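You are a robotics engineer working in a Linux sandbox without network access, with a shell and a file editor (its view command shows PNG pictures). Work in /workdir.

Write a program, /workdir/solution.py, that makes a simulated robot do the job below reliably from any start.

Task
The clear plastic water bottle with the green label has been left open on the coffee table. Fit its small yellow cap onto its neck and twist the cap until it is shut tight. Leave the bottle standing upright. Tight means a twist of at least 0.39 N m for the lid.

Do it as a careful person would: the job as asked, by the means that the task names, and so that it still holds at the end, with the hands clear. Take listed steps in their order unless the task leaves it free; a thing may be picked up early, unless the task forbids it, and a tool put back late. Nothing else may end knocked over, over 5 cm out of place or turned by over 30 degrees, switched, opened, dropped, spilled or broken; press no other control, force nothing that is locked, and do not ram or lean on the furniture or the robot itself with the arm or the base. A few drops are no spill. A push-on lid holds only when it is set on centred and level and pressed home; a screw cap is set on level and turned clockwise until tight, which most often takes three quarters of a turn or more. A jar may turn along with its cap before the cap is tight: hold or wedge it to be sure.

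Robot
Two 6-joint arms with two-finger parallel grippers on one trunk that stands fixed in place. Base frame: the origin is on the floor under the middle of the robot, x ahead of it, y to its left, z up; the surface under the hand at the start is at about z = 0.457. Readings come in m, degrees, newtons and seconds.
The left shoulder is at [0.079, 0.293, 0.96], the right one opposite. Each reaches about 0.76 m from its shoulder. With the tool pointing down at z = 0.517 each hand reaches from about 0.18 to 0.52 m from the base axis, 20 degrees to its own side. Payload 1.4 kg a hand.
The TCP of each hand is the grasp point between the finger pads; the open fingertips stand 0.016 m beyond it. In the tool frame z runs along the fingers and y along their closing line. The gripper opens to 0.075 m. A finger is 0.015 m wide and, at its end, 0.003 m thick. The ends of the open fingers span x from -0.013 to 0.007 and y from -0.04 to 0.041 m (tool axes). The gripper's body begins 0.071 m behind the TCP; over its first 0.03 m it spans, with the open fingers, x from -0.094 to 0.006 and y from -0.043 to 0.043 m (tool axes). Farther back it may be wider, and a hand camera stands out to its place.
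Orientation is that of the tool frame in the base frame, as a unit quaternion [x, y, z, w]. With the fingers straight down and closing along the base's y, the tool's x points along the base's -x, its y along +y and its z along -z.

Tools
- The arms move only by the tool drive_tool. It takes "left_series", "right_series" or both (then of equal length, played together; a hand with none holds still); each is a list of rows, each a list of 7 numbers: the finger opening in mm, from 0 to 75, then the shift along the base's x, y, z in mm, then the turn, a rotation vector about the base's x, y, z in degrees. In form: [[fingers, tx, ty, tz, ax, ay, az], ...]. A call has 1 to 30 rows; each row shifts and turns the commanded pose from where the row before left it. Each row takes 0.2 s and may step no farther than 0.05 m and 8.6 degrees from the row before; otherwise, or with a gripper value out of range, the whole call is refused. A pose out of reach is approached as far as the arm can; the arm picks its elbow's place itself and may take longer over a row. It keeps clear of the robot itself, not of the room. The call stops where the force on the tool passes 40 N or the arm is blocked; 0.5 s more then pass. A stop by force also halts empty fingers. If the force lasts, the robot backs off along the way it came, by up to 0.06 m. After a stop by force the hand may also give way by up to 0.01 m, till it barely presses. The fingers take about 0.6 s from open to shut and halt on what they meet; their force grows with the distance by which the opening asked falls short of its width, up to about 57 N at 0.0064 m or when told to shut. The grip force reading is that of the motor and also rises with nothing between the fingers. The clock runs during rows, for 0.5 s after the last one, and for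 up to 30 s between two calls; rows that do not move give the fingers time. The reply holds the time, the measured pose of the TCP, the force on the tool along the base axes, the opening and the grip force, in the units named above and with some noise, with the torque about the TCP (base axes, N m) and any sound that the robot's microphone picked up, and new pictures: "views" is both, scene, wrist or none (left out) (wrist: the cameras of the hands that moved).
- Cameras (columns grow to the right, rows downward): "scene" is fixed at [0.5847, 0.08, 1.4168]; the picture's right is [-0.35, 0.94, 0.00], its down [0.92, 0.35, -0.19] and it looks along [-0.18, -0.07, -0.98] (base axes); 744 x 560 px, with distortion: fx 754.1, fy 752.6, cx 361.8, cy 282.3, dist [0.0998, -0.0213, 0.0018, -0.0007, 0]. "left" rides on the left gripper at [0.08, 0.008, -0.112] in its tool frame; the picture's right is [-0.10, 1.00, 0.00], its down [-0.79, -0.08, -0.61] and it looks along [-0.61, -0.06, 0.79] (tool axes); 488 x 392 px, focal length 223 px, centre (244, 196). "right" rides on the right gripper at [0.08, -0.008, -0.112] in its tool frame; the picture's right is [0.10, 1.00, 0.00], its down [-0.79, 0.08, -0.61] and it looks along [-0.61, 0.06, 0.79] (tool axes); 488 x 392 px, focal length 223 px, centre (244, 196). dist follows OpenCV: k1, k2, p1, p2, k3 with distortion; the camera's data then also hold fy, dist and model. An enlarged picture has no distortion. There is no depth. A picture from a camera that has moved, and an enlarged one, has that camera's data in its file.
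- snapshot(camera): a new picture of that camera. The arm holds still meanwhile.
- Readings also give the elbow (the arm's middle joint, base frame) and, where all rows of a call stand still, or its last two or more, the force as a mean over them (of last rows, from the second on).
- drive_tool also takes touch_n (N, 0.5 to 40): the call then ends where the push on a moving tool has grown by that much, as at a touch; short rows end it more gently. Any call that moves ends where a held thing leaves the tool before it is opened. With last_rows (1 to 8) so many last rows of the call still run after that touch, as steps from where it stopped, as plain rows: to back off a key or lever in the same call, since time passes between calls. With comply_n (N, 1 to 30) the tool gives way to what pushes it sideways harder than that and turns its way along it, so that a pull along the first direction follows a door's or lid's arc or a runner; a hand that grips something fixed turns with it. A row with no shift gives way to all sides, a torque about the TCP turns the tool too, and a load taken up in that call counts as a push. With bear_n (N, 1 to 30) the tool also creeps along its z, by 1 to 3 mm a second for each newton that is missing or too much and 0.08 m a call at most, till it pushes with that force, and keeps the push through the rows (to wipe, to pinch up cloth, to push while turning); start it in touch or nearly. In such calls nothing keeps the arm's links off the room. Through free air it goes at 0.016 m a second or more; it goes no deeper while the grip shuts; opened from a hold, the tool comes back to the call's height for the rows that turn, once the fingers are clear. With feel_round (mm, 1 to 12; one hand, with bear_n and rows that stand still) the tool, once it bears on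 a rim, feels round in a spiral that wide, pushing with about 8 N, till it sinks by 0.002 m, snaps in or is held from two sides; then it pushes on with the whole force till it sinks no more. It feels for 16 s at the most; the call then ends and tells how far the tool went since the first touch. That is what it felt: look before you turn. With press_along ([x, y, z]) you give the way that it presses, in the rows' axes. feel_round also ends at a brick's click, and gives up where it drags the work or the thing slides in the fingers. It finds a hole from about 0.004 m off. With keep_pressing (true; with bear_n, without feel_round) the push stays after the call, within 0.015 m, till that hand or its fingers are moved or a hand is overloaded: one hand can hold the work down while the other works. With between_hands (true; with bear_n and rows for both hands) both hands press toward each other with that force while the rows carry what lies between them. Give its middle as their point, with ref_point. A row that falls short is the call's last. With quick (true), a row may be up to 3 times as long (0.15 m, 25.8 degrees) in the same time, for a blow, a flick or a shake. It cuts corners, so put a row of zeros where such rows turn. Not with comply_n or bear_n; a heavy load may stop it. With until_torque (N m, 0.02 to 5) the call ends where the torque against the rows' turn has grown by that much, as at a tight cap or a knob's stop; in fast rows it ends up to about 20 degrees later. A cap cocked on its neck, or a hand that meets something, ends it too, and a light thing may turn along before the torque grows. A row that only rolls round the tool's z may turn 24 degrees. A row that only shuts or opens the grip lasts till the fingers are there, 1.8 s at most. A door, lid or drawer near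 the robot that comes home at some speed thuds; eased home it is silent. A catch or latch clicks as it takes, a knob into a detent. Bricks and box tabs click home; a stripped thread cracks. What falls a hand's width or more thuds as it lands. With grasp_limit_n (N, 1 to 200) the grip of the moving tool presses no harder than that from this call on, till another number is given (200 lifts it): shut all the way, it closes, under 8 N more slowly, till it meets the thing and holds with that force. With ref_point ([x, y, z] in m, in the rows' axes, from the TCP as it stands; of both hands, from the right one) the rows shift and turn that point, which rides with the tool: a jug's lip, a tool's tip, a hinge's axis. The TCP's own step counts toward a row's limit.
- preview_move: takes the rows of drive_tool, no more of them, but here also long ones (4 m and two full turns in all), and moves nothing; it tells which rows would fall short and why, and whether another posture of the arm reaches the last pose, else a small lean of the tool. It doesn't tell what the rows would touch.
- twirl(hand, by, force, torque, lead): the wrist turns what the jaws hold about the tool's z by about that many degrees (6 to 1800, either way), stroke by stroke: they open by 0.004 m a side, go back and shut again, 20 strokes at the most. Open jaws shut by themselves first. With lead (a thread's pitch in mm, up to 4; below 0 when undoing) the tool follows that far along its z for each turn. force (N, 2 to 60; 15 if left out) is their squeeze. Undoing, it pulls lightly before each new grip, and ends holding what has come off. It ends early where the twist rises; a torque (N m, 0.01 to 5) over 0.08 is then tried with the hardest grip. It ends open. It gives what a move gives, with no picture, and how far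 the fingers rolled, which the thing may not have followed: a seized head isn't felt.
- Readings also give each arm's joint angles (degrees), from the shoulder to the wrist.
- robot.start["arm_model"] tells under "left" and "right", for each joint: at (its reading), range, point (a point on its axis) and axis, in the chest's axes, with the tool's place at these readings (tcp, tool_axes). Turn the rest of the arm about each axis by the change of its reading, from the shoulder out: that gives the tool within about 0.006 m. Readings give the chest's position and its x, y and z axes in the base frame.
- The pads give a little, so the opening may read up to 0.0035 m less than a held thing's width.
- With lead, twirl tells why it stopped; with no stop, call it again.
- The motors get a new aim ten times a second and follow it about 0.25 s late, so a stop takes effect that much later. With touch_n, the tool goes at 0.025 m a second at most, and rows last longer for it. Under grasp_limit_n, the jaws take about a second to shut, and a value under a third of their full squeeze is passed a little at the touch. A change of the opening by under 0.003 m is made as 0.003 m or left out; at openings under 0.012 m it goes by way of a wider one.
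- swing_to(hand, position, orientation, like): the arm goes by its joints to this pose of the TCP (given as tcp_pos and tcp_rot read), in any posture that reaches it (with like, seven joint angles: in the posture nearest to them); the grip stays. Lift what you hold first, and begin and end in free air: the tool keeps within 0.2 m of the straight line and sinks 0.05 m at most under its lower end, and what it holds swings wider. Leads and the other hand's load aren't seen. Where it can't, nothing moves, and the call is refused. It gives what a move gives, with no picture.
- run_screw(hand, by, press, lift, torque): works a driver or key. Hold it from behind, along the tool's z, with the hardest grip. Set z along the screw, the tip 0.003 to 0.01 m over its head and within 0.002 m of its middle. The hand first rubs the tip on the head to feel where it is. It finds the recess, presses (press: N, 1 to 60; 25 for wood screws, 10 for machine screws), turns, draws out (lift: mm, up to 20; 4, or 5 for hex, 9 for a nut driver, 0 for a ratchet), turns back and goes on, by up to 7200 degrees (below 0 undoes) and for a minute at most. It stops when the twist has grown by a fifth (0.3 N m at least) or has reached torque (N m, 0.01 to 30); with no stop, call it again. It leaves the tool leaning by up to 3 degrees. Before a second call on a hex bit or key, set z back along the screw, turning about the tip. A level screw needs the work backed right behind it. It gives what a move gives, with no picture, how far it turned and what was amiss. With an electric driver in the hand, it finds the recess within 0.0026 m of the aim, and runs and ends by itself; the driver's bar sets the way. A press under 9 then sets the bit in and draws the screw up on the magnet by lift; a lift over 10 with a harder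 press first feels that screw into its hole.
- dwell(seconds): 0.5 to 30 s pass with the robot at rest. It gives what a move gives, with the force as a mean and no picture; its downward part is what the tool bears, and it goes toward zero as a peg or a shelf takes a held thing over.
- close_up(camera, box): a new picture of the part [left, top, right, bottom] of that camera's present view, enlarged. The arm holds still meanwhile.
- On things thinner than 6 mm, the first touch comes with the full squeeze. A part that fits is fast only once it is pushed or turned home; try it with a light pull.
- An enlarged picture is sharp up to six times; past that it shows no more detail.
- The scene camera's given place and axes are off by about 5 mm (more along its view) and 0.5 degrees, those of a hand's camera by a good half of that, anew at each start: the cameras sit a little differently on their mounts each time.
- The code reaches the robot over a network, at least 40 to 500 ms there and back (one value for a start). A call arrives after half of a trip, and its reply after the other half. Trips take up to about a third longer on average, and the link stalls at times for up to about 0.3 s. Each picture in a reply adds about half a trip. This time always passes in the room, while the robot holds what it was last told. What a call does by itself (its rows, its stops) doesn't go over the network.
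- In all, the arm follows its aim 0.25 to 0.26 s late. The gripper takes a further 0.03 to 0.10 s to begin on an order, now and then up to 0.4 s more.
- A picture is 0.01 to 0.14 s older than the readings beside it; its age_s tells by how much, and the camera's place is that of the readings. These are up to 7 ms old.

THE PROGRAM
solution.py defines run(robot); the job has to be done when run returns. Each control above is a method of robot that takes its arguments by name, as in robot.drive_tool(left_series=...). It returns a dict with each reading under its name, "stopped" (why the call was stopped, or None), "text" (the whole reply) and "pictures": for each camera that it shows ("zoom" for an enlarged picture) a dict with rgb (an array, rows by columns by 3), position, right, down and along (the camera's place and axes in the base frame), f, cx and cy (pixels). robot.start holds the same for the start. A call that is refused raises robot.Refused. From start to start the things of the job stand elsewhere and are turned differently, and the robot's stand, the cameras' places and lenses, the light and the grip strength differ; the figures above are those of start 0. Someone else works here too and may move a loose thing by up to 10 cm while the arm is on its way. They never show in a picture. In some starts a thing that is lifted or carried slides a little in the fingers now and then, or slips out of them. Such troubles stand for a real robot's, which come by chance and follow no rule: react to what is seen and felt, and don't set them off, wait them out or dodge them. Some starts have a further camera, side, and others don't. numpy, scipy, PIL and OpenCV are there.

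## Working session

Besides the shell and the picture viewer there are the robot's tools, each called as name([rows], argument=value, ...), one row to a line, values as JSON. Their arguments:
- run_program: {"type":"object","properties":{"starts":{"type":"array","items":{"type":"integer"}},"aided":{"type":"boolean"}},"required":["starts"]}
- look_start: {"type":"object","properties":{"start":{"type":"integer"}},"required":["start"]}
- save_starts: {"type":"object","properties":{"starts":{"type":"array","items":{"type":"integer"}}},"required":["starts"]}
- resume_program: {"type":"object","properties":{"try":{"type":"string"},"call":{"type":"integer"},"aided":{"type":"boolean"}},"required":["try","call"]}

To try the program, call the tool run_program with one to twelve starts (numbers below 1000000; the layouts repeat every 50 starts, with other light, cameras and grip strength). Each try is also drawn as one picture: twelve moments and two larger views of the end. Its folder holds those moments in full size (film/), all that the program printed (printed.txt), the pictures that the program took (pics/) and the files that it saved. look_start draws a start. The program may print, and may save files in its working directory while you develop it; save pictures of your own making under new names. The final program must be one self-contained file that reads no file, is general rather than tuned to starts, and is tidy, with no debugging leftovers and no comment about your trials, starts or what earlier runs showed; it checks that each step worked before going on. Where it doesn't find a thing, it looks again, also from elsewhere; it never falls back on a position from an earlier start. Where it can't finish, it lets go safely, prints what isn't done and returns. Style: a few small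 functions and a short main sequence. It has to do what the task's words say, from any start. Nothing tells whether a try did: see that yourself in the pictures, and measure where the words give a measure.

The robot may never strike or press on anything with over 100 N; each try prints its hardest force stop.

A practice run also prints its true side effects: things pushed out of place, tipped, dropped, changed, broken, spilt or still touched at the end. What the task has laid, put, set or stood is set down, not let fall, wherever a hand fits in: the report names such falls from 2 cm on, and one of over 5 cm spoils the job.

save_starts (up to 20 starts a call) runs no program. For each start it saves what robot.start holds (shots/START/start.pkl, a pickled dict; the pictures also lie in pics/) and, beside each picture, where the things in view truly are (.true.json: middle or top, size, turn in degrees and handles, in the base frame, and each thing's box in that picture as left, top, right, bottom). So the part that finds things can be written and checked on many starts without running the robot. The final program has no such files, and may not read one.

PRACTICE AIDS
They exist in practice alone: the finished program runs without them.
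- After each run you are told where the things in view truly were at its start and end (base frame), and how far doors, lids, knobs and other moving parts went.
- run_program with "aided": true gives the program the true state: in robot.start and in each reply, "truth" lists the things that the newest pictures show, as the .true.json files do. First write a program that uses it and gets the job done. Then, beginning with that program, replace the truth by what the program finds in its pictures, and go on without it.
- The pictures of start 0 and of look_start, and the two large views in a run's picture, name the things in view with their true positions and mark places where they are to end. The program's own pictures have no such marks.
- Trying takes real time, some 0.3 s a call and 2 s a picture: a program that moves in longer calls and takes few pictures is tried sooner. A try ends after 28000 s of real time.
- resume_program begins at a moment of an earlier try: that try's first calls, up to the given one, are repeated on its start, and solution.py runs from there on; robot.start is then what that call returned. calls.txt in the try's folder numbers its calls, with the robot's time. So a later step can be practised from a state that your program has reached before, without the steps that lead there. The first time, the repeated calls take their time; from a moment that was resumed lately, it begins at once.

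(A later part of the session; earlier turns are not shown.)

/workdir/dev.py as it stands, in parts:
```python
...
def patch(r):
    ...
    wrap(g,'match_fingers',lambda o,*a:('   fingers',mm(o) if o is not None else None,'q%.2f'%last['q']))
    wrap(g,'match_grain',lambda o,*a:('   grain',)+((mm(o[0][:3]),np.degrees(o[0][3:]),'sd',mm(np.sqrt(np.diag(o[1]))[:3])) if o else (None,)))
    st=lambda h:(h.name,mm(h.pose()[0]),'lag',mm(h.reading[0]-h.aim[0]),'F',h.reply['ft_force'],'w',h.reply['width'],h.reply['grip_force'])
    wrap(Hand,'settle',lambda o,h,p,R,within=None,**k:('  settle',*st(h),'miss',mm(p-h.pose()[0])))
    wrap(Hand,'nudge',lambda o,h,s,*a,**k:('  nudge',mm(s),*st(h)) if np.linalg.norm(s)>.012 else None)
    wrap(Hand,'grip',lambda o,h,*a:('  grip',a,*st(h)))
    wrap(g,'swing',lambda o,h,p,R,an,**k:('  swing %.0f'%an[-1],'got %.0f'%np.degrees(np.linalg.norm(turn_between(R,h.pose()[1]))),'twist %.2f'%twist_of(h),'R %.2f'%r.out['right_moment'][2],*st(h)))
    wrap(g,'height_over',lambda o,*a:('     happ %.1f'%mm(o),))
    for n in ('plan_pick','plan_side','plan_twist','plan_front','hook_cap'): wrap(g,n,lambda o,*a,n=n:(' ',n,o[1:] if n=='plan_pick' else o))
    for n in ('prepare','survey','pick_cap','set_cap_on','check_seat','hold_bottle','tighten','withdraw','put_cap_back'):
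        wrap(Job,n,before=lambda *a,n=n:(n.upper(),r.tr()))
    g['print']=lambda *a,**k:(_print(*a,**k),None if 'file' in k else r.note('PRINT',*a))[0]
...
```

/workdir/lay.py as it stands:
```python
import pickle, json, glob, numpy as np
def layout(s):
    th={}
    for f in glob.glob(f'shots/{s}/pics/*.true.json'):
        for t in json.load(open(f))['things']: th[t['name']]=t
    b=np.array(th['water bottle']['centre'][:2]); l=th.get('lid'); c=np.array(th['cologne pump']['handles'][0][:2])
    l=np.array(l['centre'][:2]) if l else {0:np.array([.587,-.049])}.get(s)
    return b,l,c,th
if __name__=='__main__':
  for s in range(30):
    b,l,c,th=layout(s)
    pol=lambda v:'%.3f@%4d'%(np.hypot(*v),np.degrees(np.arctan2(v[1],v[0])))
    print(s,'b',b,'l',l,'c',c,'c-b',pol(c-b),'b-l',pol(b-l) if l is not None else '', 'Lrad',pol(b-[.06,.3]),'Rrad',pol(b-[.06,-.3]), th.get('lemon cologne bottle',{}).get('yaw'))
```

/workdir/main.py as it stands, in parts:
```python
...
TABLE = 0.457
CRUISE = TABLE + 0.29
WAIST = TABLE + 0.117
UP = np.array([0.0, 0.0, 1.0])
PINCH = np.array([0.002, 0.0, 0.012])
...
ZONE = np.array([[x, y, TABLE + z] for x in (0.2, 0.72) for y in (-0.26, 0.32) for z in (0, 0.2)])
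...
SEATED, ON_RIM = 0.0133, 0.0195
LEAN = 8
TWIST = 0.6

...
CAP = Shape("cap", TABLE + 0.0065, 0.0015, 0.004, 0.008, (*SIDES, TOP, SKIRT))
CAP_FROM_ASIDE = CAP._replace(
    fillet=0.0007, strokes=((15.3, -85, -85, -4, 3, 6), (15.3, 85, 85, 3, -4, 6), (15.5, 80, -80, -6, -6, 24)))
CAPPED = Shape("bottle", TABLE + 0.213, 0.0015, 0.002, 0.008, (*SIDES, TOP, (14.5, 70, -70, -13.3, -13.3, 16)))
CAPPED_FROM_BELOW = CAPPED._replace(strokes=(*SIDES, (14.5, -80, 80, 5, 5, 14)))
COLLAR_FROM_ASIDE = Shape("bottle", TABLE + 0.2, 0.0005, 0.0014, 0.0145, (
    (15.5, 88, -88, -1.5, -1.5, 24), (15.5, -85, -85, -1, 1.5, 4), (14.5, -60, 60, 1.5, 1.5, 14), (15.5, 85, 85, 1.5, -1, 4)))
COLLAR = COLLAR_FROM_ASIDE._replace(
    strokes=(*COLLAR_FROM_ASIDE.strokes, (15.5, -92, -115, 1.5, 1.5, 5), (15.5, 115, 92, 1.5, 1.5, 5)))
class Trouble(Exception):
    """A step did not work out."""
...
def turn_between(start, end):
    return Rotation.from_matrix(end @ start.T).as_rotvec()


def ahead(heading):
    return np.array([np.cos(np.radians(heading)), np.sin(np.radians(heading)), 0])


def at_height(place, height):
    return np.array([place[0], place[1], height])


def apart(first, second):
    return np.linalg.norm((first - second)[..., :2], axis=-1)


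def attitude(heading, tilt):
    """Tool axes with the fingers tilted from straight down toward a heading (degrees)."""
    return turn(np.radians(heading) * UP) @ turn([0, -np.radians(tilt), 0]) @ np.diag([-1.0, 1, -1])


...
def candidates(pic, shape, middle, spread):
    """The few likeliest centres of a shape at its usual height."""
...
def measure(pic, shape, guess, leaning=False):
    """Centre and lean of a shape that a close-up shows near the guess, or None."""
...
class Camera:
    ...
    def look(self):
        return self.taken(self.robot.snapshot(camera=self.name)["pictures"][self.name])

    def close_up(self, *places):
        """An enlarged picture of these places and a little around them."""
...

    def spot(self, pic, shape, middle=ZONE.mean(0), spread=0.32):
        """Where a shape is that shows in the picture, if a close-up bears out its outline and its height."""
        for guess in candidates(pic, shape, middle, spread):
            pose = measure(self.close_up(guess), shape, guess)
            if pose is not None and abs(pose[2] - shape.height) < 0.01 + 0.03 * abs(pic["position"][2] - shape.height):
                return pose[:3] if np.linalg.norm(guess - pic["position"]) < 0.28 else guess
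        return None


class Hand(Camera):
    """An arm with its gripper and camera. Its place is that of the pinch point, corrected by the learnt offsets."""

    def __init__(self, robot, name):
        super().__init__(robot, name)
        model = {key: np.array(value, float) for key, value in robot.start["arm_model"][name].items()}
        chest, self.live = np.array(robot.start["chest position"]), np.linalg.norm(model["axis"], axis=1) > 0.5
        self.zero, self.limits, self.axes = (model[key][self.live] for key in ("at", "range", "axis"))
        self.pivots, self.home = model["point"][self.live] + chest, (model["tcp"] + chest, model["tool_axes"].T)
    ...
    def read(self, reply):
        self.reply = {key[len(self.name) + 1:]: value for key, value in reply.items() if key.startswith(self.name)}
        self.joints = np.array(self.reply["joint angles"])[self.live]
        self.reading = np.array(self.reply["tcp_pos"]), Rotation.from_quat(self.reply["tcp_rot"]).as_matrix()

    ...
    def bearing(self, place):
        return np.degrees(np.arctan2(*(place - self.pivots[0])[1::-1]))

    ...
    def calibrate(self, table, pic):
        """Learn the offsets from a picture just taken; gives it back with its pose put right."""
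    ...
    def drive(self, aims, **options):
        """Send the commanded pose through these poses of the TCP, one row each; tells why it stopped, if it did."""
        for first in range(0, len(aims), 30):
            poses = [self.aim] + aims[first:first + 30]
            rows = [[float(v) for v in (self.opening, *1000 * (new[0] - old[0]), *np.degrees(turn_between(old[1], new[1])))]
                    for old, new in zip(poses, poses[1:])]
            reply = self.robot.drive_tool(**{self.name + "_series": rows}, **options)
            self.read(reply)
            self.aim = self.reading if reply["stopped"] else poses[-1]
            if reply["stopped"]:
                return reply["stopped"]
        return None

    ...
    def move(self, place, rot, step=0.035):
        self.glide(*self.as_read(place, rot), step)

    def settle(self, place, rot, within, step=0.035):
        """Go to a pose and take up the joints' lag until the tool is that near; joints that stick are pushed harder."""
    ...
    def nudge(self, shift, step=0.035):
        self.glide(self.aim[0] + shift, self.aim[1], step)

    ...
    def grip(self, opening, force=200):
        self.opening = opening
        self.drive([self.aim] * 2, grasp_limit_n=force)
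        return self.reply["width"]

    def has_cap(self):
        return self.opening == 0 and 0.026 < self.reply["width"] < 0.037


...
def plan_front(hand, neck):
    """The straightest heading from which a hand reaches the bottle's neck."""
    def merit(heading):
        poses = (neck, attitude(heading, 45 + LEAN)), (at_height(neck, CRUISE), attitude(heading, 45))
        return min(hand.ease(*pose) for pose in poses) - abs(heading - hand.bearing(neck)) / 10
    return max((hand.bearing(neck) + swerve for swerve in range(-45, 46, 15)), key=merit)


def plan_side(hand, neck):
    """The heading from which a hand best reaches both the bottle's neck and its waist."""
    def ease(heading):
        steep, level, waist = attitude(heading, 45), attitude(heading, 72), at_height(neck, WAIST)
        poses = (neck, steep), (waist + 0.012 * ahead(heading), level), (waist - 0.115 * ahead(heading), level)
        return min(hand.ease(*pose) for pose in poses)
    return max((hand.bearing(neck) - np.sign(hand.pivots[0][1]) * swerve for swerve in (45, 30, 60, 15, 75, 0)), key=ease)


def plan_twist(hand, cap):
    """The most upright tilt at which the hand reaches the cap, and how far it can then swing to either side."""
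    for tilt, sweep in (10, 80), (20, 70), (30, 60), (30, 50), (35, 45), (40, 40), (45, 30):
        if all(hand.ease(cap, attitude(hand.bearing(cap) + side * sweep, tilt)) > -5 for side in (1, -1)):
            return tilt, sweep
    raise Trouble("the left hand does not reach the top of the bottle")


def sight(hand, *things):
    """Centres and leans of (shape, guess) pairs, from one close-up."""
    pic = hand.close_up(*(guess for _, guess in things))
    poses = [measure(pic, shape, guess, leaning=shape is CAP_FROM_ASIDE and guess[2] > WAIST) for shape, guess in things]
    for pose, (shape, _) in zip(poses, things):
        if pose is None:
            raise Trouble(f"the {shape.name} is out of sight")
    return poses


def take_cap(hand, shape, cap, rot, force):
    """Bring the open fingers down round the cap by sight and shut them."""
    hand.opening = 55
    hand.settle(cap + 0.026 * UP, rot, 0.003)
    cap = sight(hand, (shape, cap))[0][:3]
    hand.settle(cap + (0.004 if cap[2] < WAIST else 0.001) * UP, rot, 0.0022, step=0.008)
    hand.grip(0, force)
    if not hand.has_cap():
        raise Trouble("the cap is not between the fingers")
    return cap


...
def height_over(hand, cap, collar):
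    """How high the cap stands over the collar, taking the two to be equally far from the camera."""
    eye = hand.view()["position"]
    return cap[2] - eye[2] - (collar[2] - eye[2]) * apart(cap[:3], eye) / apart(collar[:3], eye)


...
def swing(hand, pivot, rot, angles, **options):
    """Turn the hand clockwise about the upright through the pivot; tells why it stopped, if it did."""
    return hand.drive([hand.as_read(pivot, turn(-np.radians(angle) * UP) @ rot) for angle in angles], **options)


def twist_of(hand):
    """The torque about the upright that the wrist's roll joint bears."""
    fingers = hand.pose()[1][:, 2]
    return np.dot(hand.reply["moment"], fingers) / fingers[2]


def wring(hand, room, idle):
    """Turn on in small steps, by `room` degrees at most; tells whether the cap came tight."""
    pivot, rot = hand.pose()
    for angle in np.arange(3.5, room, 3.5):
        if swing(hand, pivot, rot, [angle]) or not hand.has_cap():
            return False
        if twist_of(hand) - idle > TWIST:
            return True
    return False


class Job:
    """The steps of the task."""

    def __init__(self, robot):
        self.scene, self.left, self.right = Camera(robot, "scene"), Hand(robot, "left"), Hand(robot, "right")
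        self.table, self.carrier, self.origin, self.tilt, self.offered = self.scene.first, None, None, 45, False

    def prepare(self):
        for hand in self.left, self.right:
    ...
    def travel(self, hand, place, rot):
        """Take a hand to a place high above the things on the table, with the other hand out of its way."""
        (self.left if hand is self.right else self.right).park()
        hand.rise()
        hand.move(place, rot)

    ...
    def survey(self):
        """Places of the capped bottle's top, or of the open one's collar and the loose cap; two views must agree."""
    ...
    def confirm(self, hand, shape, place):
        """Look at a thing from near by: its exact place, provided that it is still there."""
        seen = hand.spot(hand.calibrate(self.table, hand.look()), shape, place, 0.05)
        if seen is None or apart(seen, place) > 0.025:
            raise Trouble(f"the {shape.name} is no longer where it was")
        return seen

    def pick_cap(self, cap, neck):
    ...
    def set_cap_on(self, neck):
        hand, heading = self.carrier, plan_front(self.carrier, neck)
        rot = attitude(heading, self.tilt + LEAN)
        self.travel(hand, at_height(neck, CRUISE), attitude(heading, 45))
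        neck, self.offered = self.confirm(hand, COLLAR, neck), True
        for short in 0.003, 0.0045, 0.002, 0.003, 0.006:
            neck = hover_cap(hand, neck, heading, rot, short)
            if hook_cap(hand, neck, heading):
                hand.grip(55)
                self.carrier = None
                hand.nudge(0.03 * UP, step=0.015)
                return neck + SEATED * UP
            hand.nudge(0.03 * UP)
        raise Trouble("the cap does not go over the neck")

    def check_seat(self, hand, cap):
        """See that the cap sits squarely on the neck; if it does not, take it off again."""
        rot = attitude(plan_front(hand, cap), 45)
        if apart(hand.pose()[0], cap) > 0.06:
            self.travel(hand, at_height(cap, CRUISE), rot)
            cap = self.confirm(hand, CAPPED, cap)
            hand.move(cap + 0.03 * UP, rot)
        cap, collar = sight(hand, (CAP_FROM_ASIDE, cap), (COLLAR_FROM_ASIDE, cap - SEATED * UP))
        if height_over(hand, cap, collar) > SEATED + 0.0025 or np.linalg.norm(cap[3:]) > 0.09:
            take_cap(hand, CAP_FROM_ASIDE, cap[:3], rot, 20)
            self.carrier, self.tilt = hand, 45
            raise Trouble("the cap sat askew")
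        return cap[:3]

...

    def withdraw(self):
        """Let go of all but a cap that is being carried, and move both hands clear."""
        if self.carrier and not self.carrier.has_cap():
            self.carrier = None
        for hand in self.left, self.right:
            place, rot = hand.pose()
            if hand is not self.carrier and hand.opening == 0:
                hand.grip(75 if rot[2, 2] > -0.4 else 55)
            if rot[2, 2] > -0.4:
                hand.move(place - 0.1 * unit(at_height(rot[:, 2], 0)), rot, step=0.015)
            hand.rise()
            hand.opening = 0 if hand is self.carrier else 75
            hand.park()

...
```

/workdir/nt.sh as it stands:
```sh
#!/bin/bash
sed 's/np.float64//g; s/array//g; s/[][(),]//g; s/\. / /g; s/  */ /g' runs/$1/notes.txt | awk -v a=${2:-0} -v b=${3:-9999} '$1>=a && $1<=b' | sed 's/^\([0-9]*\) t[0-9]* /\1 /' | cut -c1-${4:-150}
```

```bash
cd /workdir && python3 - <<'EOF'
s=open('main.py').read()
def rep(a,b):
    global s
    assert s.count(a)==1,(s.count(a),a)
    s=s.replace(a,b)
def between(a,b,new):
    global s
    i=s.index(a); j=s.index(b,i); s=s[:i]+new+s[j:]
rep("WAIST = TABLE + 0.117\n","")
rep("TWIST = 0.6","TWIST = 0.55")
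s=s.replace("guess[2] > WAIST","guess[2] > TABLE + 0.1").replace("cap[2] < WAIST","cap[2] < TABLE + 0.1")
between("    def spot(","class Hand",'''    def spot(self, pic, shape, middle=ZONE.mean(0), spread=0.32, slack=0.01):
        """Where a shape is that shows in the picture, if a close-up bears out its outline and its height."""
        for guess in candidates(pic, shape, middle, spread):
            pose, eye = measure(self.close_up(guess), shape, guess), pic["position"]
            if pose is not None and abs(pose[2] - shape.height) < slack + 0.03 * abs(eye[2] - shape.height):
                near = np.linalg.norm(guess - eye) < 0.2
                return pose[:3] if near else eye + (pose[:3] - eye) * (shape.height - eye[2]) / (pose[2] - eye[2])
        return None


''')
rep('''            self.aim = self.reading if reply["stopped"] else poses[-1]
            if reply["stopped"]:
                return reply["stopped"]''','''            self.aim = poses[-1]
            if reply["stopped"] or "out of reach" in reply["text"]:
                self.aim = self.reading
                return reply["stopped"]''')
between("def plan_side(","def plan_twist",'''def plan_hold(hand, cap):
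    """Heading, tilt and height for a hold on the bottle's waist, low enough to leave the cap to the other hand."""
    options = []
    for rank, (tilt, height) in enumerate([(78, TABLE + 0.108), (72, TABLE + 0.098), (82, TABLE + 0.128)]):
        for swerve in range(0, 76, 15):
            heading = hand.bearing(cap) + swerve
            ease = min(hand.ease(at_height(cap + way * ahead(heading), height), attitude(heading, tilt)) for way in (-0.1, 0.008))
            options.append((min(ease, 4) - 2 * rank - abs(swerve - 40) / 15, heading, tilt, height))
    return max(options)[1:]


''')
between("def wring(","class Job",'''def wring(hand, room, idle):
    """Turn on in small steps, by `room` degrees at most; tells whether the twist rose to tight."""
    pivot, rot = hand.pose()
    for angle in np.arange(3.5, room, 3.5):
        if swing(hand, pivot, rot, [angle]) or not hand.has_cap():
            return False
        if twist_of(hand) - idle > TWIST:
            return True
    return False


''')
rep("hand.spot(hand.calibrate(self.table, hand.look()), shape, place, 0.05)","hand.spot(hand.calibrate(self.table, hand.look()), shape, place, 0.05, slack=0.025)")
rep("self.table, self.carrier, self.origin, self.tilt, self.offered = self.scene.first, None, None, 45, False",
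    "self.table, self.carrier, self.origin, self.tilt = self.scene.first, None, None, 45\n        self.offered = self.seated = False")
rep('''        neck, self.offered = self.confirm(hand, COLLAR, neck), True
''','''        neck, self.offered, self.seated = self.confirm(hand, COLLAR, neck), True, False
''')
between("    def check_seat(","    def withdraw",'''    def visit(self, hand, cap):
        """Bring a hand just over the cap on the bottle, unless it is there; gives the cap's place as it sees it."""
        if apart(hand.pose()[0], cap) > 0.04 or hand.pose()[0][2] > cap[2] + 0.05:
            rot = attitude(plan_front(hand, cap), 45)
            self.travel(hand, at_height(cap, CRUISE), rot)
            cap = self.confirm(hand, CAPPED, cap)
            hand.move(cap + 0.03 * UP, rot)
        return cap

    def check_seat(self, hand, cap):
        """See that the cap sits squarely on the neck; if it does not, take it off again."""
        cap = self.visit(hand, cap)
        cap, collar = sight(hand, (CAP_FROM_ASIDE, cap), (COLLAR_FROM_ASIDE, cap - SEATED * UP))
        if height_over(hand, cap, collar) > SEATED + 0.0025 or np.linalg.norm(cap[3:]) > 0.09:
            take_cap(hand, CAP_FROM_ASIDE, cap[:3], attitude(plan_front(hand, cap[:3]), 45), 20)
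            self.carrier, self.tilt = hand, 45
            raise Trouble("the cap sat askew")
        self.seated = True
        return cap[:3]

    def hold_bottle(self, cap):
        hand, cap = self.right, self.visit(self.right, cap)
        heading, tilt, height = plan_hold(hand, cap)
        way, aside, rot = ahead(heading), ahead(heading + 90), attitude(heading, tilt)
        hand.opening = 75
        hand.move(cap - 0.1 * way + 0.04 * UP, attitude(heading, 50))
        hand.settle(at_height(cap - 0.1 * way, height), rot, 0.004)
        waist = at_height(cap + aside * ((self.confirm(hand, CAPPED_FROM_BELOW, cap) - cap) @ aside), height)
        hand.settle(waist - 0.045 * way, rot, 0.002)
        hand.settle(waist + 0.008 * way, rot, 0.002, step=0.012)
        if not 0.052 < hand.grip(0, 28) < 0.068:
            raise Trouble("the bottle is not between the fingers")

    def tighten(self, cap):
        """Twist stroke by stroke until the cap is tight, and is so again in a fresh grip."""
        hand = self.left
        tilt, sweep = plan_twist(hand, cap)
        rot = attitude(hand.bearing(cap) + sweep, tilt)
        hand.move(cap + 0.08 * UP, rot)
        cap, idle, tight = self.confirm(hand, CAPPED, cap), 0.12, False
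        for _ in range(2 + 400 // sweep):
            cap = take_cap(hand, CAPPED, cap, rot, 42)
            if tight:
                if wring(hand, 40, idle):
                    return
                tight = False
            elif swing(hand, hand.pose()[0], rot, np.linspace(0, 2 * sweep, sweep // 4 + 2), until_torque=0.2):
                tight = wring(hand, 2 * sweep + 10 - np.degrees(np.linalg.norm(turn_between(rot, hand.pose()[1]))), idle)
            else:
                idle = np.clip(twist_of(hand), 0.08, 0.25)
            hand.grip(55)
            hand.nudge(0.03 * UP)
        raise Trouble("the cap does not come tight")

    def close_bottle(self):
        places = self.survey()
        if CAPPED not in places and not self.carrier:
            self.pick_cap(places[CAP], places[COLLAR])
        hand = self.carrier or self.right
        top = places[CAPPED] if CAPPED in places else self.set_cap_on(places[COLLAR])
        if not self.seated:
            top = self.check_seat(hand, top)
        self.hold_bottle(top)
        self.tighten(top)
        self.withdraw()
        if CAPPED not in self.survey():
            raise Trouble("the cap is not on the bottle")

''')
open('main.py','w').write(s)
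d=open('dev.py').read()
d=d.replace("'plan_side',","'plan_hold',")
open('dev.py','w').write(d)
EOF
grep -n WAIST main.py; cat main.py dev.py > solution.py; python3 -c "import ast;ast.parse(open('solution.py').read())"; cat > t5.py <<'EOF'
import pickle
exec(open('main.py').read())
from lay import layout
for s in range(30):
    class R: start=pickle.load(open(f'shots/{s}/start.pkl','rb'))
    h=Hand(R,'right'); n=np.r_[layout(s)[0],.67]; p=plan_hold(h,n)
    print(s,'%d %d %.3f f%d'%(p[0]-h.bearing(n)+.5,p[1],p[2],round(plan_front(h,n)-h.bearing(n))),end=' | ')
EOF
time python3 t5.py
```

```text
0 0 82 0.585 f0 | 1 45 78 0.565 f0 | 2 30 78 0.565 f0 | 3 15 78 0.565 f0 | 4 45 78 0.565 f0 | 5 15 78 0.565 f0 | 6 45 72 0.555 f15 | 7 30 78 0.565 f0 | 8 45 78 0.565 f0 | 9 45 78 0.565 f0 | 10 45 78 0.565 f0 | 11 45 78 0.565 f0 | 12 30 78 0.565 f0 | 13 45 78 0.565 f0 | 14 0 78 0.565 f0 | 15 45 78 0.565 f0 | 16 45 78 0.565 f0 | 17 45 78 0.565 f0 | 18 45 78 0.565 f0 | 19 45 78 0.565 f0 | 20 45 72 0.555 f0 | 21 45 78 0.565 f0 | 22 45 78 0.565 f0 | 23 45 78 0.565 f0 | 24 45 78 0.565 f0 | 25 45 78 0.565 f0 | 26 45 78 0.565 f0 | 27 0 82 0.585 f0 | 28 45 78 0.565 f0 | 29 45 78 0.565 f0 | 
real	0m29.574s
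user	0m29.466s
sys	0m0.229s
```

run_program(starts=[22,7,0,6], aided=true)

```text
start 22: the program ran to its end; ended at 182 s after 131 calls; force stops 0; side effects: none; picture: runs/018_start22/film.png
truly, at the start (base frame, m): water bottle middle [0.369, 0.1, 0.563], turned -6.0 degrees; cologne pump middle [0.381, 0.298, 0.621], slid to -0.0 (shut 0.0, open 0.014); lid middle [0.516, -0.049, 0.463], turned -135.0 degrees; lemon cologne bottle middle [0.389, 0.29, 0.526], turned -135.0 degrees
truly, at the end (base frame, m): water bottle middle [0.37, 0.1, 0.563], turned -9.0 degrees; cologne pump middle [0.381, 0.298, 0.621], slid to -0.0 (shut 0.0, open 0.014); lid middle [0.37, 0.1, 0.667], turned -22.0 degrees; lemon cologne bottle middle [0.389, 0.29, 0.526], turned -135.0 degrees; backgammon checker middle [0.153, 0.334, 0.469], turned -135.0 degrees; turkish delight middle [0.498, 0.441, 0.478], turned -135.0 degrees; turkish delight middle [0.519, 0.42, 0.478], turned -119.0 degrees; die middle [0.202, 0.484, 0.471], turned -80.0 degrees; backgammon checker middle [0.128, 0.309, 0.469], turned -135.0 degrees; turkish delight middle [0.54, 0.399, 0.478], turned -103.0 degrees; turkish delight middle [0.52, 0.464, 0.478], turned -127.0 degrees; turkish delight middle [0.541, 0.443, 0.478], turned -111.0 degrees
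truly, parts that move: cologne pump slides from 0 (shut) to 14 (open) mm: -0 at the start, -0 to -0 on the way, -0 at the end; television remote channel four key slides from 0 (shut) to 3 (open) mm: -0 at the start, -0 to -0 on the way, -0 at the end; television remote channel three key slides from 0 (shut) to 3 (open) mm: -0 at the start, -0 to -0 on the way, -0 at the end; air conditioner remote power key slides from 0 (shut) to 3 (open) mm: -0 at the start, -0 to -0 on the way, -0 at the end; television remote channel two key slides from 0 (shut) to 3 (open) mm: -0 at the start, -0 to -0 on the way, -0 at the end; television remote channel one key slides from 0 (shut) to 3 (open) mm: -0 at the start, -0 to -0 on the way, -0 at the end; television remote last channel key slides from 0 (shut) to 3 (open) mm: -0 at the start, -0 to -0 on the way, -0 at the end; air conditioner remote warmer key slides from 0 (shut) to 3 (open) mm: -0 at the start, -0 to -0 on the way, -0 at the end

start 7: the program ran to its end; ended at 142 s after 125 calls; force stops 0; side effects: none; picture: runs/018_start7/film.png
truly, at the start (base frame, m): water bottle middle [0.484, 0.142, 0.563], turned 76.0 degrees; cologne pump middle [0.416, 0.333, 0.621], slid to -0.0 (shut 0.0, open 0.014); lemon cologne bottle middle [0.424, 0.325, 0.526], turned -135.0 degrees
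truly, at the end (base frame, m): water bottle middle [0.484, 0.141, 0.563], turned 75.0 degrees; cologne pump middle [0.416, 0.333, 0.621], slid to -0.0 (shut 0.0, open 0.014); lid middle [0.484, 0.141, 0.667], turned -24.0 degrees; lemon cologne bottle middle [0.424, 0.325, 0.526], turned -135.0 degrees; backgammon checker middle [0.188, 0.369, 0.469], turned -135.0 degrees; backgammon checker middle [0.163, 0.344, 0.469], turned -135.0 degrees; die middle [0.237, 0.52, 0.471], turned -80.0 degrees
truly, parts that move: cologne pump slides from 0 (shut) to 14 (open) mm: -0 at the start, -0 to -0 on the way, -0 at the end; television remote channel three key slides from 0 (shut) to 3 (open) mm: -0 at the start, -0 to -0 on the way, -0 at the end; television remote channel four key slides from 0 (shut) to 3 (open) mm: -0 at the start, -0 to -0 on the way, -0 at the end; television remote channel one key slides from 0 (shut) to 3 (open) mm: -0 at the start, -0 to -0 on the way, -0 at the end; air conditioner remote power key slides from 0 (shut) to 3 (open) mm: -0 at the start, -0 to -0 on the way, -0 at the end; television remote channel two key slides from 0 (shut) to 3 (open) mm: -0 at the start, -0 to -0 on the way, -0 at the end; television remote last channel key slides from 0 (shut) to 3 (open) mm: -0 at the start, -0 to -0 on the way, -0 at the end; air conditioner remote warmer key slides from 0 (shut) to 3 (open) mm: -0 at the start, -0 to -0 on the way, -0 at the end

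start 0: the program ran to its end; ended at 479 s after 477 calls; force stops 0; side effects: none; picture: runs/018_start0/film.png
truly, at the start (base frame, m): water bottle middle [0.564, 0.136, 0.563], turned 72.0 degrees; cologne pump middle [0.451, 0.298, 0.621], slid to -0.0 (shut 0.0, open 0.014); lemon cologne bottle middle [0.46, 0.29, 0.526], turned -135.0 degrees; backgammon checker middle [0.224, 0.334, 0.469], turned -135.0 degrees; backgammon checker middle [0.199, 0.309, 0.469], turned -135.0 degrees
truly, at the end (base frame, m): water bottle middle [0.565, 0.135, 0.563], turned 71.0 degrees; cologne pump middle [0.451, 0.298, 0.621], slid to -0.0 (shut 0.0, open 0.014); lid middle [0.565, 0.135, 0.667], turned -22.0 degrees; lemon cologne bottle middle [0.46, 0.29, 0.526], turned -135.0 degrees; backgammon checker middle [0.224, 0.334, 0.469], turned -135.0 degrees; backgammon checker middle [0.199, 0.309, 0.469], turned -135.0 degrees; backgammon case middle [0.266, 0.512, 0.471], turned -45.0 degrees
truly, parts that move: cologne pump slides from 0 (shut) to 14 (open) mm: -0 at the start, -0 to -0 on the way, -0 at the end; television remote channel three key slides from 0 (shut) to 3 (open) mm: -0 at the start, -0 to -0 on the way, -0 at the end; television remote channel four key slides from 0 (shut) to 3 (open) mm: -0 at the start, -0 to -0 on the way, -0 at the end; television remote channel one key slides from 0 (shut) to 3 (open) mm: -0 at the start, -0 to -0 on the way, -0 at the end; television remote channel two key slides from 0 (shut) to 3 (open) mm: -0 at the start, -0 to -0 on the way, -0 at the end; air conditioner remote power key slides from 0 (shut) to 3 (open) mm: -0 at the start, -0 to -0 on the way, -0 at the end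; television remote last channel key slides from 0 (shut) to 3 (open) mm: -0 at the start, -0 to -0 on the way, -0 at the end; television remote softer key slides from 0 (shut) to 3 (open) mm: -0 at the start, -0 to -0 on the way, -0 at the end
close_bottle: the bottle is not to be seen
close_bottle: the bottle is not to be seen
close_bottle: the bottle is not to be seen
close_bottle: the bottle is not to be seen
close_bottle: the bottle is not to be seen
close_bottle: the bottle is not to be seen
Not done: the cap is not tight on the bottle.

start 6: the program ran to its end; ended at 385 s after 542 calls; force stops 0; side effects: none; picture: runs/018_start6/film.png
truly, at the start (base frame, m): water bottle middle [0.26, -0.047, 0.563], turned -22.0 degrees; cologne pump middle [0.345, 0.263, 0.621], slid to -0.0 (shut 0.0, open 0.014); lemon cologne bottle middle [0.354, 0.255, 0.526], turned -135.0 degrees; television remote channel three key middle [0.553, 0.132, 0.477], slid to -0.0 (shut 0.0, open 0.003); television remote channel four key middle [0.57, 0.115, 0.477], slid to -0.0 (shut 0.0, open 0.003); television remote channel one key middle [0.57, 0.148, 0.477], slid to -0.0 (shut 0.0, open 0.003); television remote channel two key middle [0.587, 0.132, 0.477], slid to -0.0 (shut 0.0, open 0.003); television remote softer key middle [0.591, 0.17, 0.477], slid to -0.0 (shut 0.0, open 0.003); lid middle [0.481, -0.085, 0.463], turned -135.0 degrees; television remote last channel key middle [0.608, 0.153, 0.477], slid to -0.0 (shut 0.0, open 0.003); television remote louder key middle [0.614, 0.192, 0.477], slid to -0.0 (shut 0.0, open 0.003); television remote middle [0.608, 0.17, 0.466], turned -45.0 degrees; television remote next channel key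 middle [0.631, 0.175, 0.477], slid to -0.0 (shut 0.0, open 0.003); television remote mute key middle [0.637, 0.199, 0.477], slid to -0.0 (shut 0.0, open 0.003); air conditioner remote power key middle [0.658, 0.049, 0.477], slid to -0.0 (shut 0.0, open 0.003); turkish delight middle [0.505, 0.363, 0.478], turned -103.0 degrees
truly, at the end (base frame, m): water bottle middle [0.26, -0.047, 0.563], turned -22.0 degrees; cologne pump middle [0.345, 0.263, 0.621], slid to -0.0 (shut 0.0, open 0.014); lemon cologne bottle middle [0.354, 0.255, 0.526], turned -135.0 degrees; turkish delight middle [0.462, 0.406, 0.478], turned -135.0 degrees; turkish delight middle [0.484, 0.385, 0.478], turned -119.0 degrees; turkish delight middle [0.505, 0.363, 0.478], turned -103.0 degrees; turkish delight middle [0.485, 0.429, 0.478], turned -127.0 degrees; turkish delight middle [0.506, 0.407, 0.478], turned -111.0 degrees; die middle [0.166, 0.449, 0.471], turned -80.0 degrees; meze plate middle [0.495, 0.396, 0.47], turned -135.0 degrees; backgammon checker middle [0.118, 0.299, 0.469], turned -135.0 degrees; backgammon checker middle [0.338, 0.519, 0.469], turned -135.0 degrees; turkish delight middle [0.528, 0.386, 0.478], turned -96.0 degrees; backgammon checker middle [0.093, 0.274, 0.469], turned -135.0 degrees; backgammon checker middle [0.363, 0.544, 0.469], turned -135.0 degrees; backgammon case middle [0.16, 0.477, 0.471], turned -45.0 degrees
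truly, parts that move: cologne pump slides from 0 (shut) to 14 (open) mm: -0 at the start, -0 to -0 on the way, -0 at the end; television remote channel three key slides from 0 (shut) to 3 (open) mm: -0 at the start, -0 to -0 on the way, -0 at the end; television remote channel four key slides from 0 (shut) to 3 (open) mm: -0 at the start, -0 to -0 on the way, -0 at the end; television remote channel one key slides from 0 (shut) to 3 (open) mm: -0 at the start, -0 to -0 on the way, -0 at the end; television remote channel two key slides from 0 (shut) to 3 (open) mm: -0 at the start, -0 to -0 on the way, -0 at the end; television remote softer key slides from 0 (shut) to 3 (open) mm: -0 at the start, -0 to -0 on the way, -0 at the end; television remote last channel key slides from 0 (shut) to 3 (open) mm: -0 at the start, -0 to -0 on the way, -0 at the end; television remote louder key slides from 0 (shut) to 3 (open) mm: -0 at the start, -0 to -0 on the way, -0 at the end
close_bottle: the cap does not go over the neck
close_bottle: the bottle is no longer where it was
close_bottle: the bottle is no longer where it was
close_bottle: the bottle is no longer where it was
close_bottle: the bottle is no longer where it was
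close_bottle: the bottle is no longer where it was
Not done: the cap is not tight on the bottle.
```

```bash
cd /workdir && cat > tw.sh <<'EOF'
#!/bin/bash
# compact twist log
./nt.sh $1 ${2:-0} ${3:-999} 200 | awk '/TIGHTEN/{on=1} on{ if($2=="swing") printf "%s:%s/%s/%s ", $1,$3,$5,$7; else if($2=="grip"||$2=="nudge") next; else print "\n"$0} /WITHDRAW/{on=0}' | grep -v '^$' | cut -c1-${4:-400}
EOF
chmod +x tw.sh; ./tw.sh 018_start22; ./tw.sh 018_start0; ./nt.sh 018_start0 0 999 | awk '/WITHDRAW/{on=1} on' | head -40 | cut -c1-110
```

```text
55 TIGHTEN | lid 369 100 670 y-113 t0 bot 368 100 564 y-6 t0
55 plan_twist 10 80
57 fingers -0.4 -0.1 -0.5 q0.87
57 grain -1.9 3.1 0.3 0.1 -0.2 0.1 sd 0.6 0.6 0.5
58 measure bottle ok 370.1 96.7 665.6 d -0.2 0.2 -4.4 lean -0 0 q0.78 l0.94 | lid 369 100 670 y-113 t0 bot 368 100 564 y-6 t0
60 settle left 370.8 94.7 695.9 lag -0.5 0.3 1.7 F -2.8 0.4 1.4 w 0.0551 0.1 miss -2.3 0.7 0.1
61 measure bottle ok 369.9 96 667.8 d 1.5 0.6 -2.2 lean 0 0 q0.73 l0.90 | lid 369 100 670 y-113 t0 bot 368 100 564 y-6 t0
62 settle left 368.8 95.9 669.1 lag -1.3 0.7 2.1 F -2.7 2.3 2.5 w 0.0551 0.1 miss 1.1 0 -0.3
64:160/159/0.06 
67 settle left 366.9 96.7 693.2 lag -3 -0.4 -4.4 F -2.3 1.6 0.5 w 0.0555 0.0 miss 3 -0.8 0.6
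68 measure bottle ok 372.9 98.5 664.2 d 3 2.6 -3.5 lean 0 -0 q0.75 l0.90 | lid 370 100 668 y88 t0 bot 369 100 564 y-7 t0
71 settle left 374.2 97.9 663.7 lag -1.3 -2.4 0.1 F 1.5 -0.6 0.6 w 0.0555 0.0 miss -1.3 0.7 1.5
73 STOP stopped in row 17 left hand: the torque grew by the amount asked; the commanded pose is now the measured one
73:160/107/-0.14 74:4/1/0.44 75:7/2/0.85 
79 settle left 370.9 99 690 lag -5.1 -0.1 -4.4 F -0.5 0.1 -2.7 w 0.0547 0.1 miss 2 -0.5 0.2
80 measure bottle ok 375.3 102.5 662 d 2.4 4 -2.2 lean 0 -0 q0.70 l0.90 | lid 371 103 667 y-20 t1 bot 370 102 564 y-8 t1
83 settle left 376.4 102.4 662.7 lag 2.9 -2.2 3.1 F -2.3 1.7 1.4 w 0.0547 0.0 miss -1.1 0.1 0.3
85:4/1/0.51 86:7/2/0.75 
86 WITHDRAW | lid 372 103 667 y-22 t1 bot 371 102 564 y-8 t1
59 TIGHTEN | lid 565 135 670 y-120 t0 bot 565 135 564 y72 t0
59 plan_twist 10 80
61 fingers -0.5 -0.1 -1.3 q0.85
61 grain -20.3 8.8 -1 -0.7 -2.1 -0.4 sd 1.8 2 1.1
62 measure bottle ok 557.4 131.4 659.7 d 1.7 3.2 -10.3 lean -0 -0 q0.80 l0.99 | lid 565 135 670 y-120 t0 bot 565 135 564 y72 t0
63 settle left 553.4 127.7 694.5 lag 1.5 1.1 3.6 F -12.1 4.0 2.2 w 0.055 0.0 miss 1.4 -0.1 1.5
64 measure bottle ok 556.3 130.3 661.9 d 1.5 2.7 -8.1 lean 0 0 q0.78 l0.98 | lid 565 135 670 y-120 t0 bot 565 135 564 y72 t0
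66 settle left 556.6 129.8 662.6 lag 2.8 -3.7 7.7 F -2.8 0.2 0.9 w 0.055 0.0 miss -0.3 0.5 0.3
68:160/159/0.04 
73 settle left 556.6 130.4 687.6 lag -5.6 -1.6 -7.6 F -8.2 1.7 0.6 w 0.0554 0.0 miss -0.3 -0.1 0.3
74 measure bottle ok 558.1 134.6 659.6 d 1.9 4.4 -2.3 lean 0 -0 q0.81 l0.98 | lid 565 136 668 y81 t0 bot 565 136 564 y72 t0
76 settle left 559.5 133.4 661.3 lag 1.4 -3.2 4.6 F -1.0 -0.6 -0.1 w 0.0554 0.1 miss -1.4 1.2 -0.7
78 STOP stopped in row 3 left hand: the torque grew by the amount asked; the commanded pose is now the measured one
78:160/1/-0.03 79:4/3/0.12 80:7/7/0.11 81:10/10/0.10 82:14/13/0.06 83:18/17/0.09 84:21/20/0.09 85:24/24/0.05 86:28/27/0.08 87:32/31/0.05 88:35/34/0.08 89:38/37/0.08 90:42/41/0.09 91:46/45/0.08 92:49/48/0.06 93:52/52/0.09 94:56/55/0.09 95:60/59/0.09 96:63/62/0.08 97:66/66/0.05 98:70/69/0.08 99:74/73/0.10 100:77/76/0.10 101:80/80/0.08 102:84/83/0.12 103:88/86/0.19 104:91/89/0.26 105:94/92/0.34 106:9
115 settle left 559.4 134.4 686.9 lag -4.1 -0.3 -9 F 6.9 -3.8 -2.9 w 0.0554 0.0 miss -1.2 0.2 -1.3
116 measure bottle ok 558.6 136.6 657.7 d 0.4 2 -1.8 lean 0 -0 q0.76 l0.98 | lid 565 137 667 y-20 t0 bot 564 136 564 y71 t0
118 settle left 558.8 136.7 658.8 lag 2.6 -3.2 4.8 F -11.8 3.1 3.6 w 0.0554 0.0 miss -0.2 -0.1 -0.1
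120:4/1/0.47 121:7/4/0.59 122:10/7/0.58 123:14/10/0.69 
123 WITHDRAW | lid 566 135 667 y-23 t0 bot 565 135 564 y71 t0
123 WITHDRAW | lid 566 135 667 y-23 t0 bot 565 135 564 y71 t0
124 grip 55 left 557.8 135.2 652.8 lag 0.3 -0.7 -0.6 F 3.5 -1.7 -1.2 w 0.0554 0.0
125 nudge 0 0 94.2 left 553.8 137.7 736.1 lag -4.3 1.9 -11.6 F -5.9 1.9 -2.0 w 0.0554 0.0
127 grip 75 right 565.2 142.5 580.2 lag -0.1 3.2 1.5 F 0.1 0.3 0.0 w 0.0745 0.0
129 nudge 0 0 176.6 right 490.7 78.7 754.1 lag -0.3 2.9 -2.1 F 3.1 2.5 -5.8 w 0.0745 0.0
130 SURVEY | lid 565 135 667 y-22 t0 bot 565 135 563 y71 t0
132 measure bottle ok 556.9 133.1 636.7 d -0.1 3.1 -33.3 lean 0 0 q0.91 l0.99 | lid 565 135 667 y-22 t0 bot 56
133 measure bottle FAIL 477.7 -201.2 681.9 d 3.2 6.3 11.9 lean -0 -0 q0.23 l0.53 | lid 565 135 667 y-22 t0 bot
134 measure bottle FAIL 494.4 228.4 737.4 d 7.9 -18.6 67.4 lean -0 0 q0.41 l0.42 | lid 565 135 667 y-22 t0 bot
135 measure cap ok 419.2 341.1 415.3 d -7.3 11.6 -48.2 lean 0 0 q0.59 l0.98 | lid 565 135 667 y-22 t0 bot 565 
136 measure cap FAIL 555.6 140.1 521.5 d 1.6 2.6 58 lean -0 0 q0.34 l0.59 | lid 565 135 667 y-22 t0 bot 565 13
137 measure cap FAIL 774.8 -182.4 456.5 d 1.8 -3.4 -7 lean 0 0 q0.34 l0.52 | lid 565 135 667 y-22 t0 bot 565 1
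139 fingers -0.2 0 0.3 q0.78
139 grain 0.2 -0.3 0.7 0.4 0.1 -0.1 sd 0.5 0.4 0.4
140 measure bottle ok 407.4 92.8 661.5 d 1.9 7.8 -8.5 lean 0 0 q0.54 l0.66 | lid 565 135 667 y-22 t0 bot 565 1
141 measure cap FAIL 540.9 -279.8 392.6 d 28.9 -18.3 -70.9 lean 0 -0 q0.27 l0.42 | lid 565 135 667 y-22 t0 bot
142 measure cap FAIL 438.8 271.1 468.6 d 3.3 -7.4 5.1 lean 0 0 q0.32 l0.44 | lid 565 135 667 y-22 t0 bot 565 1
143 measure cap FAIL 461.4 273 461.4 d -4.1 -2.5 -2.1 lean 0 -0 q0.30 l0.42 | lid 565 135 667 y-22 t0 bot 565 
146 fingers -0.1 0.3 -0.8 q0.75
146 grain 3.2 4.1 0.3 0.7 0.1 -0 sd 1.1 0.9 0.8
147 measure bottle ok 566.7 130 651.6 d 14.2 4.5 -18.4 lean -0 0 q0.70 l1.00 | lid 565 135 667 y-22 t0 bot 565
148 measure bottle FAIL 352.8 -125 661 d -1.7 -7.5 -9 lean 0 0 q0.27 l0.28 | lid 565 135 667 y-22 t0 bot 565 1
149 measure bottle FAIL 449.1 -153.2 663.4 d 4.6 -5.7 -6.6 lean 0 0 q0.22 l0.24 | lid 565 135 667 y-22 t0 bot 
150 measure cap FAIL 702.5 178.3 454.4 d 13.5 7.8 -9.1 lean 0 0 q0.32 l0.53 | lid 565 135 667 y-22 t0 bot 565 
151 measure cap FAIL 739.3 167.6 456.9 d 2.3 3.1 -6.6 lean -0 -0 q0.24 l0.48 | lid 565 135 667 y-22 t0 bot 565
152 measure cap FAIL 392.8 -169.8 402.1 d 3.8 -29.8 -61.4 lean -0 0 q0.16 l0.45 | lid 565 135 667 y-22 t0 bot 
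155 fingers -0.2 0.1 0.4 q0.80
155 grain 1.4 -0.9 -0.8 -0.2 0.3 -0.1 sd 0.7 0.6 0.4
156 measure bottle ok 570.5 143.8 652.9 d 15 10.8 -17.1 lean -0 -0 q0.70 l0.98 | lid 565 135 667 y-22 t0 bot 5
157 measure bottle FAIL 416 181.6 665.1 d -3 -0.9 -4.9 lean -0 -0 q0.35 l0.53 | lid 565 135 667 y-22 t0 bot 56
158 measure bottle FAIL 400.5 152.5 660.8 d 1 6 -9.2 lean 0 0 q0.49 l0.59 | lid 565 135 667 y-22 t0 bot 565 13
159 measure cap FAIL 744.1 257.8 490.4 d -33.4 -16.2 26.9 lean 0 -0 q0.32 l0.53 | lid 565 135 667 y-22 t0 bot 
160 measure cap FAIL 731.3 273.1 457 d 10.8 5.1 -6.5 lean 0 0 q0.32 l0.54 | lid 565 135 667 y-22 t0 bot 565 13
161 measure cap FAIL 757.4 289.3 468 d -6.6 -11.7 4.5 lean -0 -0 q0.29 l0.54 | lid 565 135 667 y-22 t0 bot 565
164 fingers 0.1 0.4 -0.1 q0.71
164 grain -0.1 -0.1 1.1 0.2 0.1 -0 sd 0.7 0.6 0.6
165 measure bottle ok 571.7 126.8 652.7 d 22.2 -6.2 -17.3 lean 0 0 q0.84 l1.00 | lid 565 135 667 y-22 t0 bot 5
166 measure bottle FAIL 386.9 253.3 634.1 d 2.4 3.3 -35.9 lean 0 0 q0.37 l0.61 | lid 565 135 667 y-22 t0 bot 5
167 measure bottle FAIL 410.2 272 680.5 d -4.3 -3.5 10.5 lean -0 0 q0.35 l0.42 | lid 565 135 667 y-22 t0 bot 5
168 measure cap FAIL 552.3 325.4 476.5 d -4.7 -2.6 13 lean -0 -0 q0.32 l0.63 | lid 565 135 667 y-22 t0 bot 565
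```

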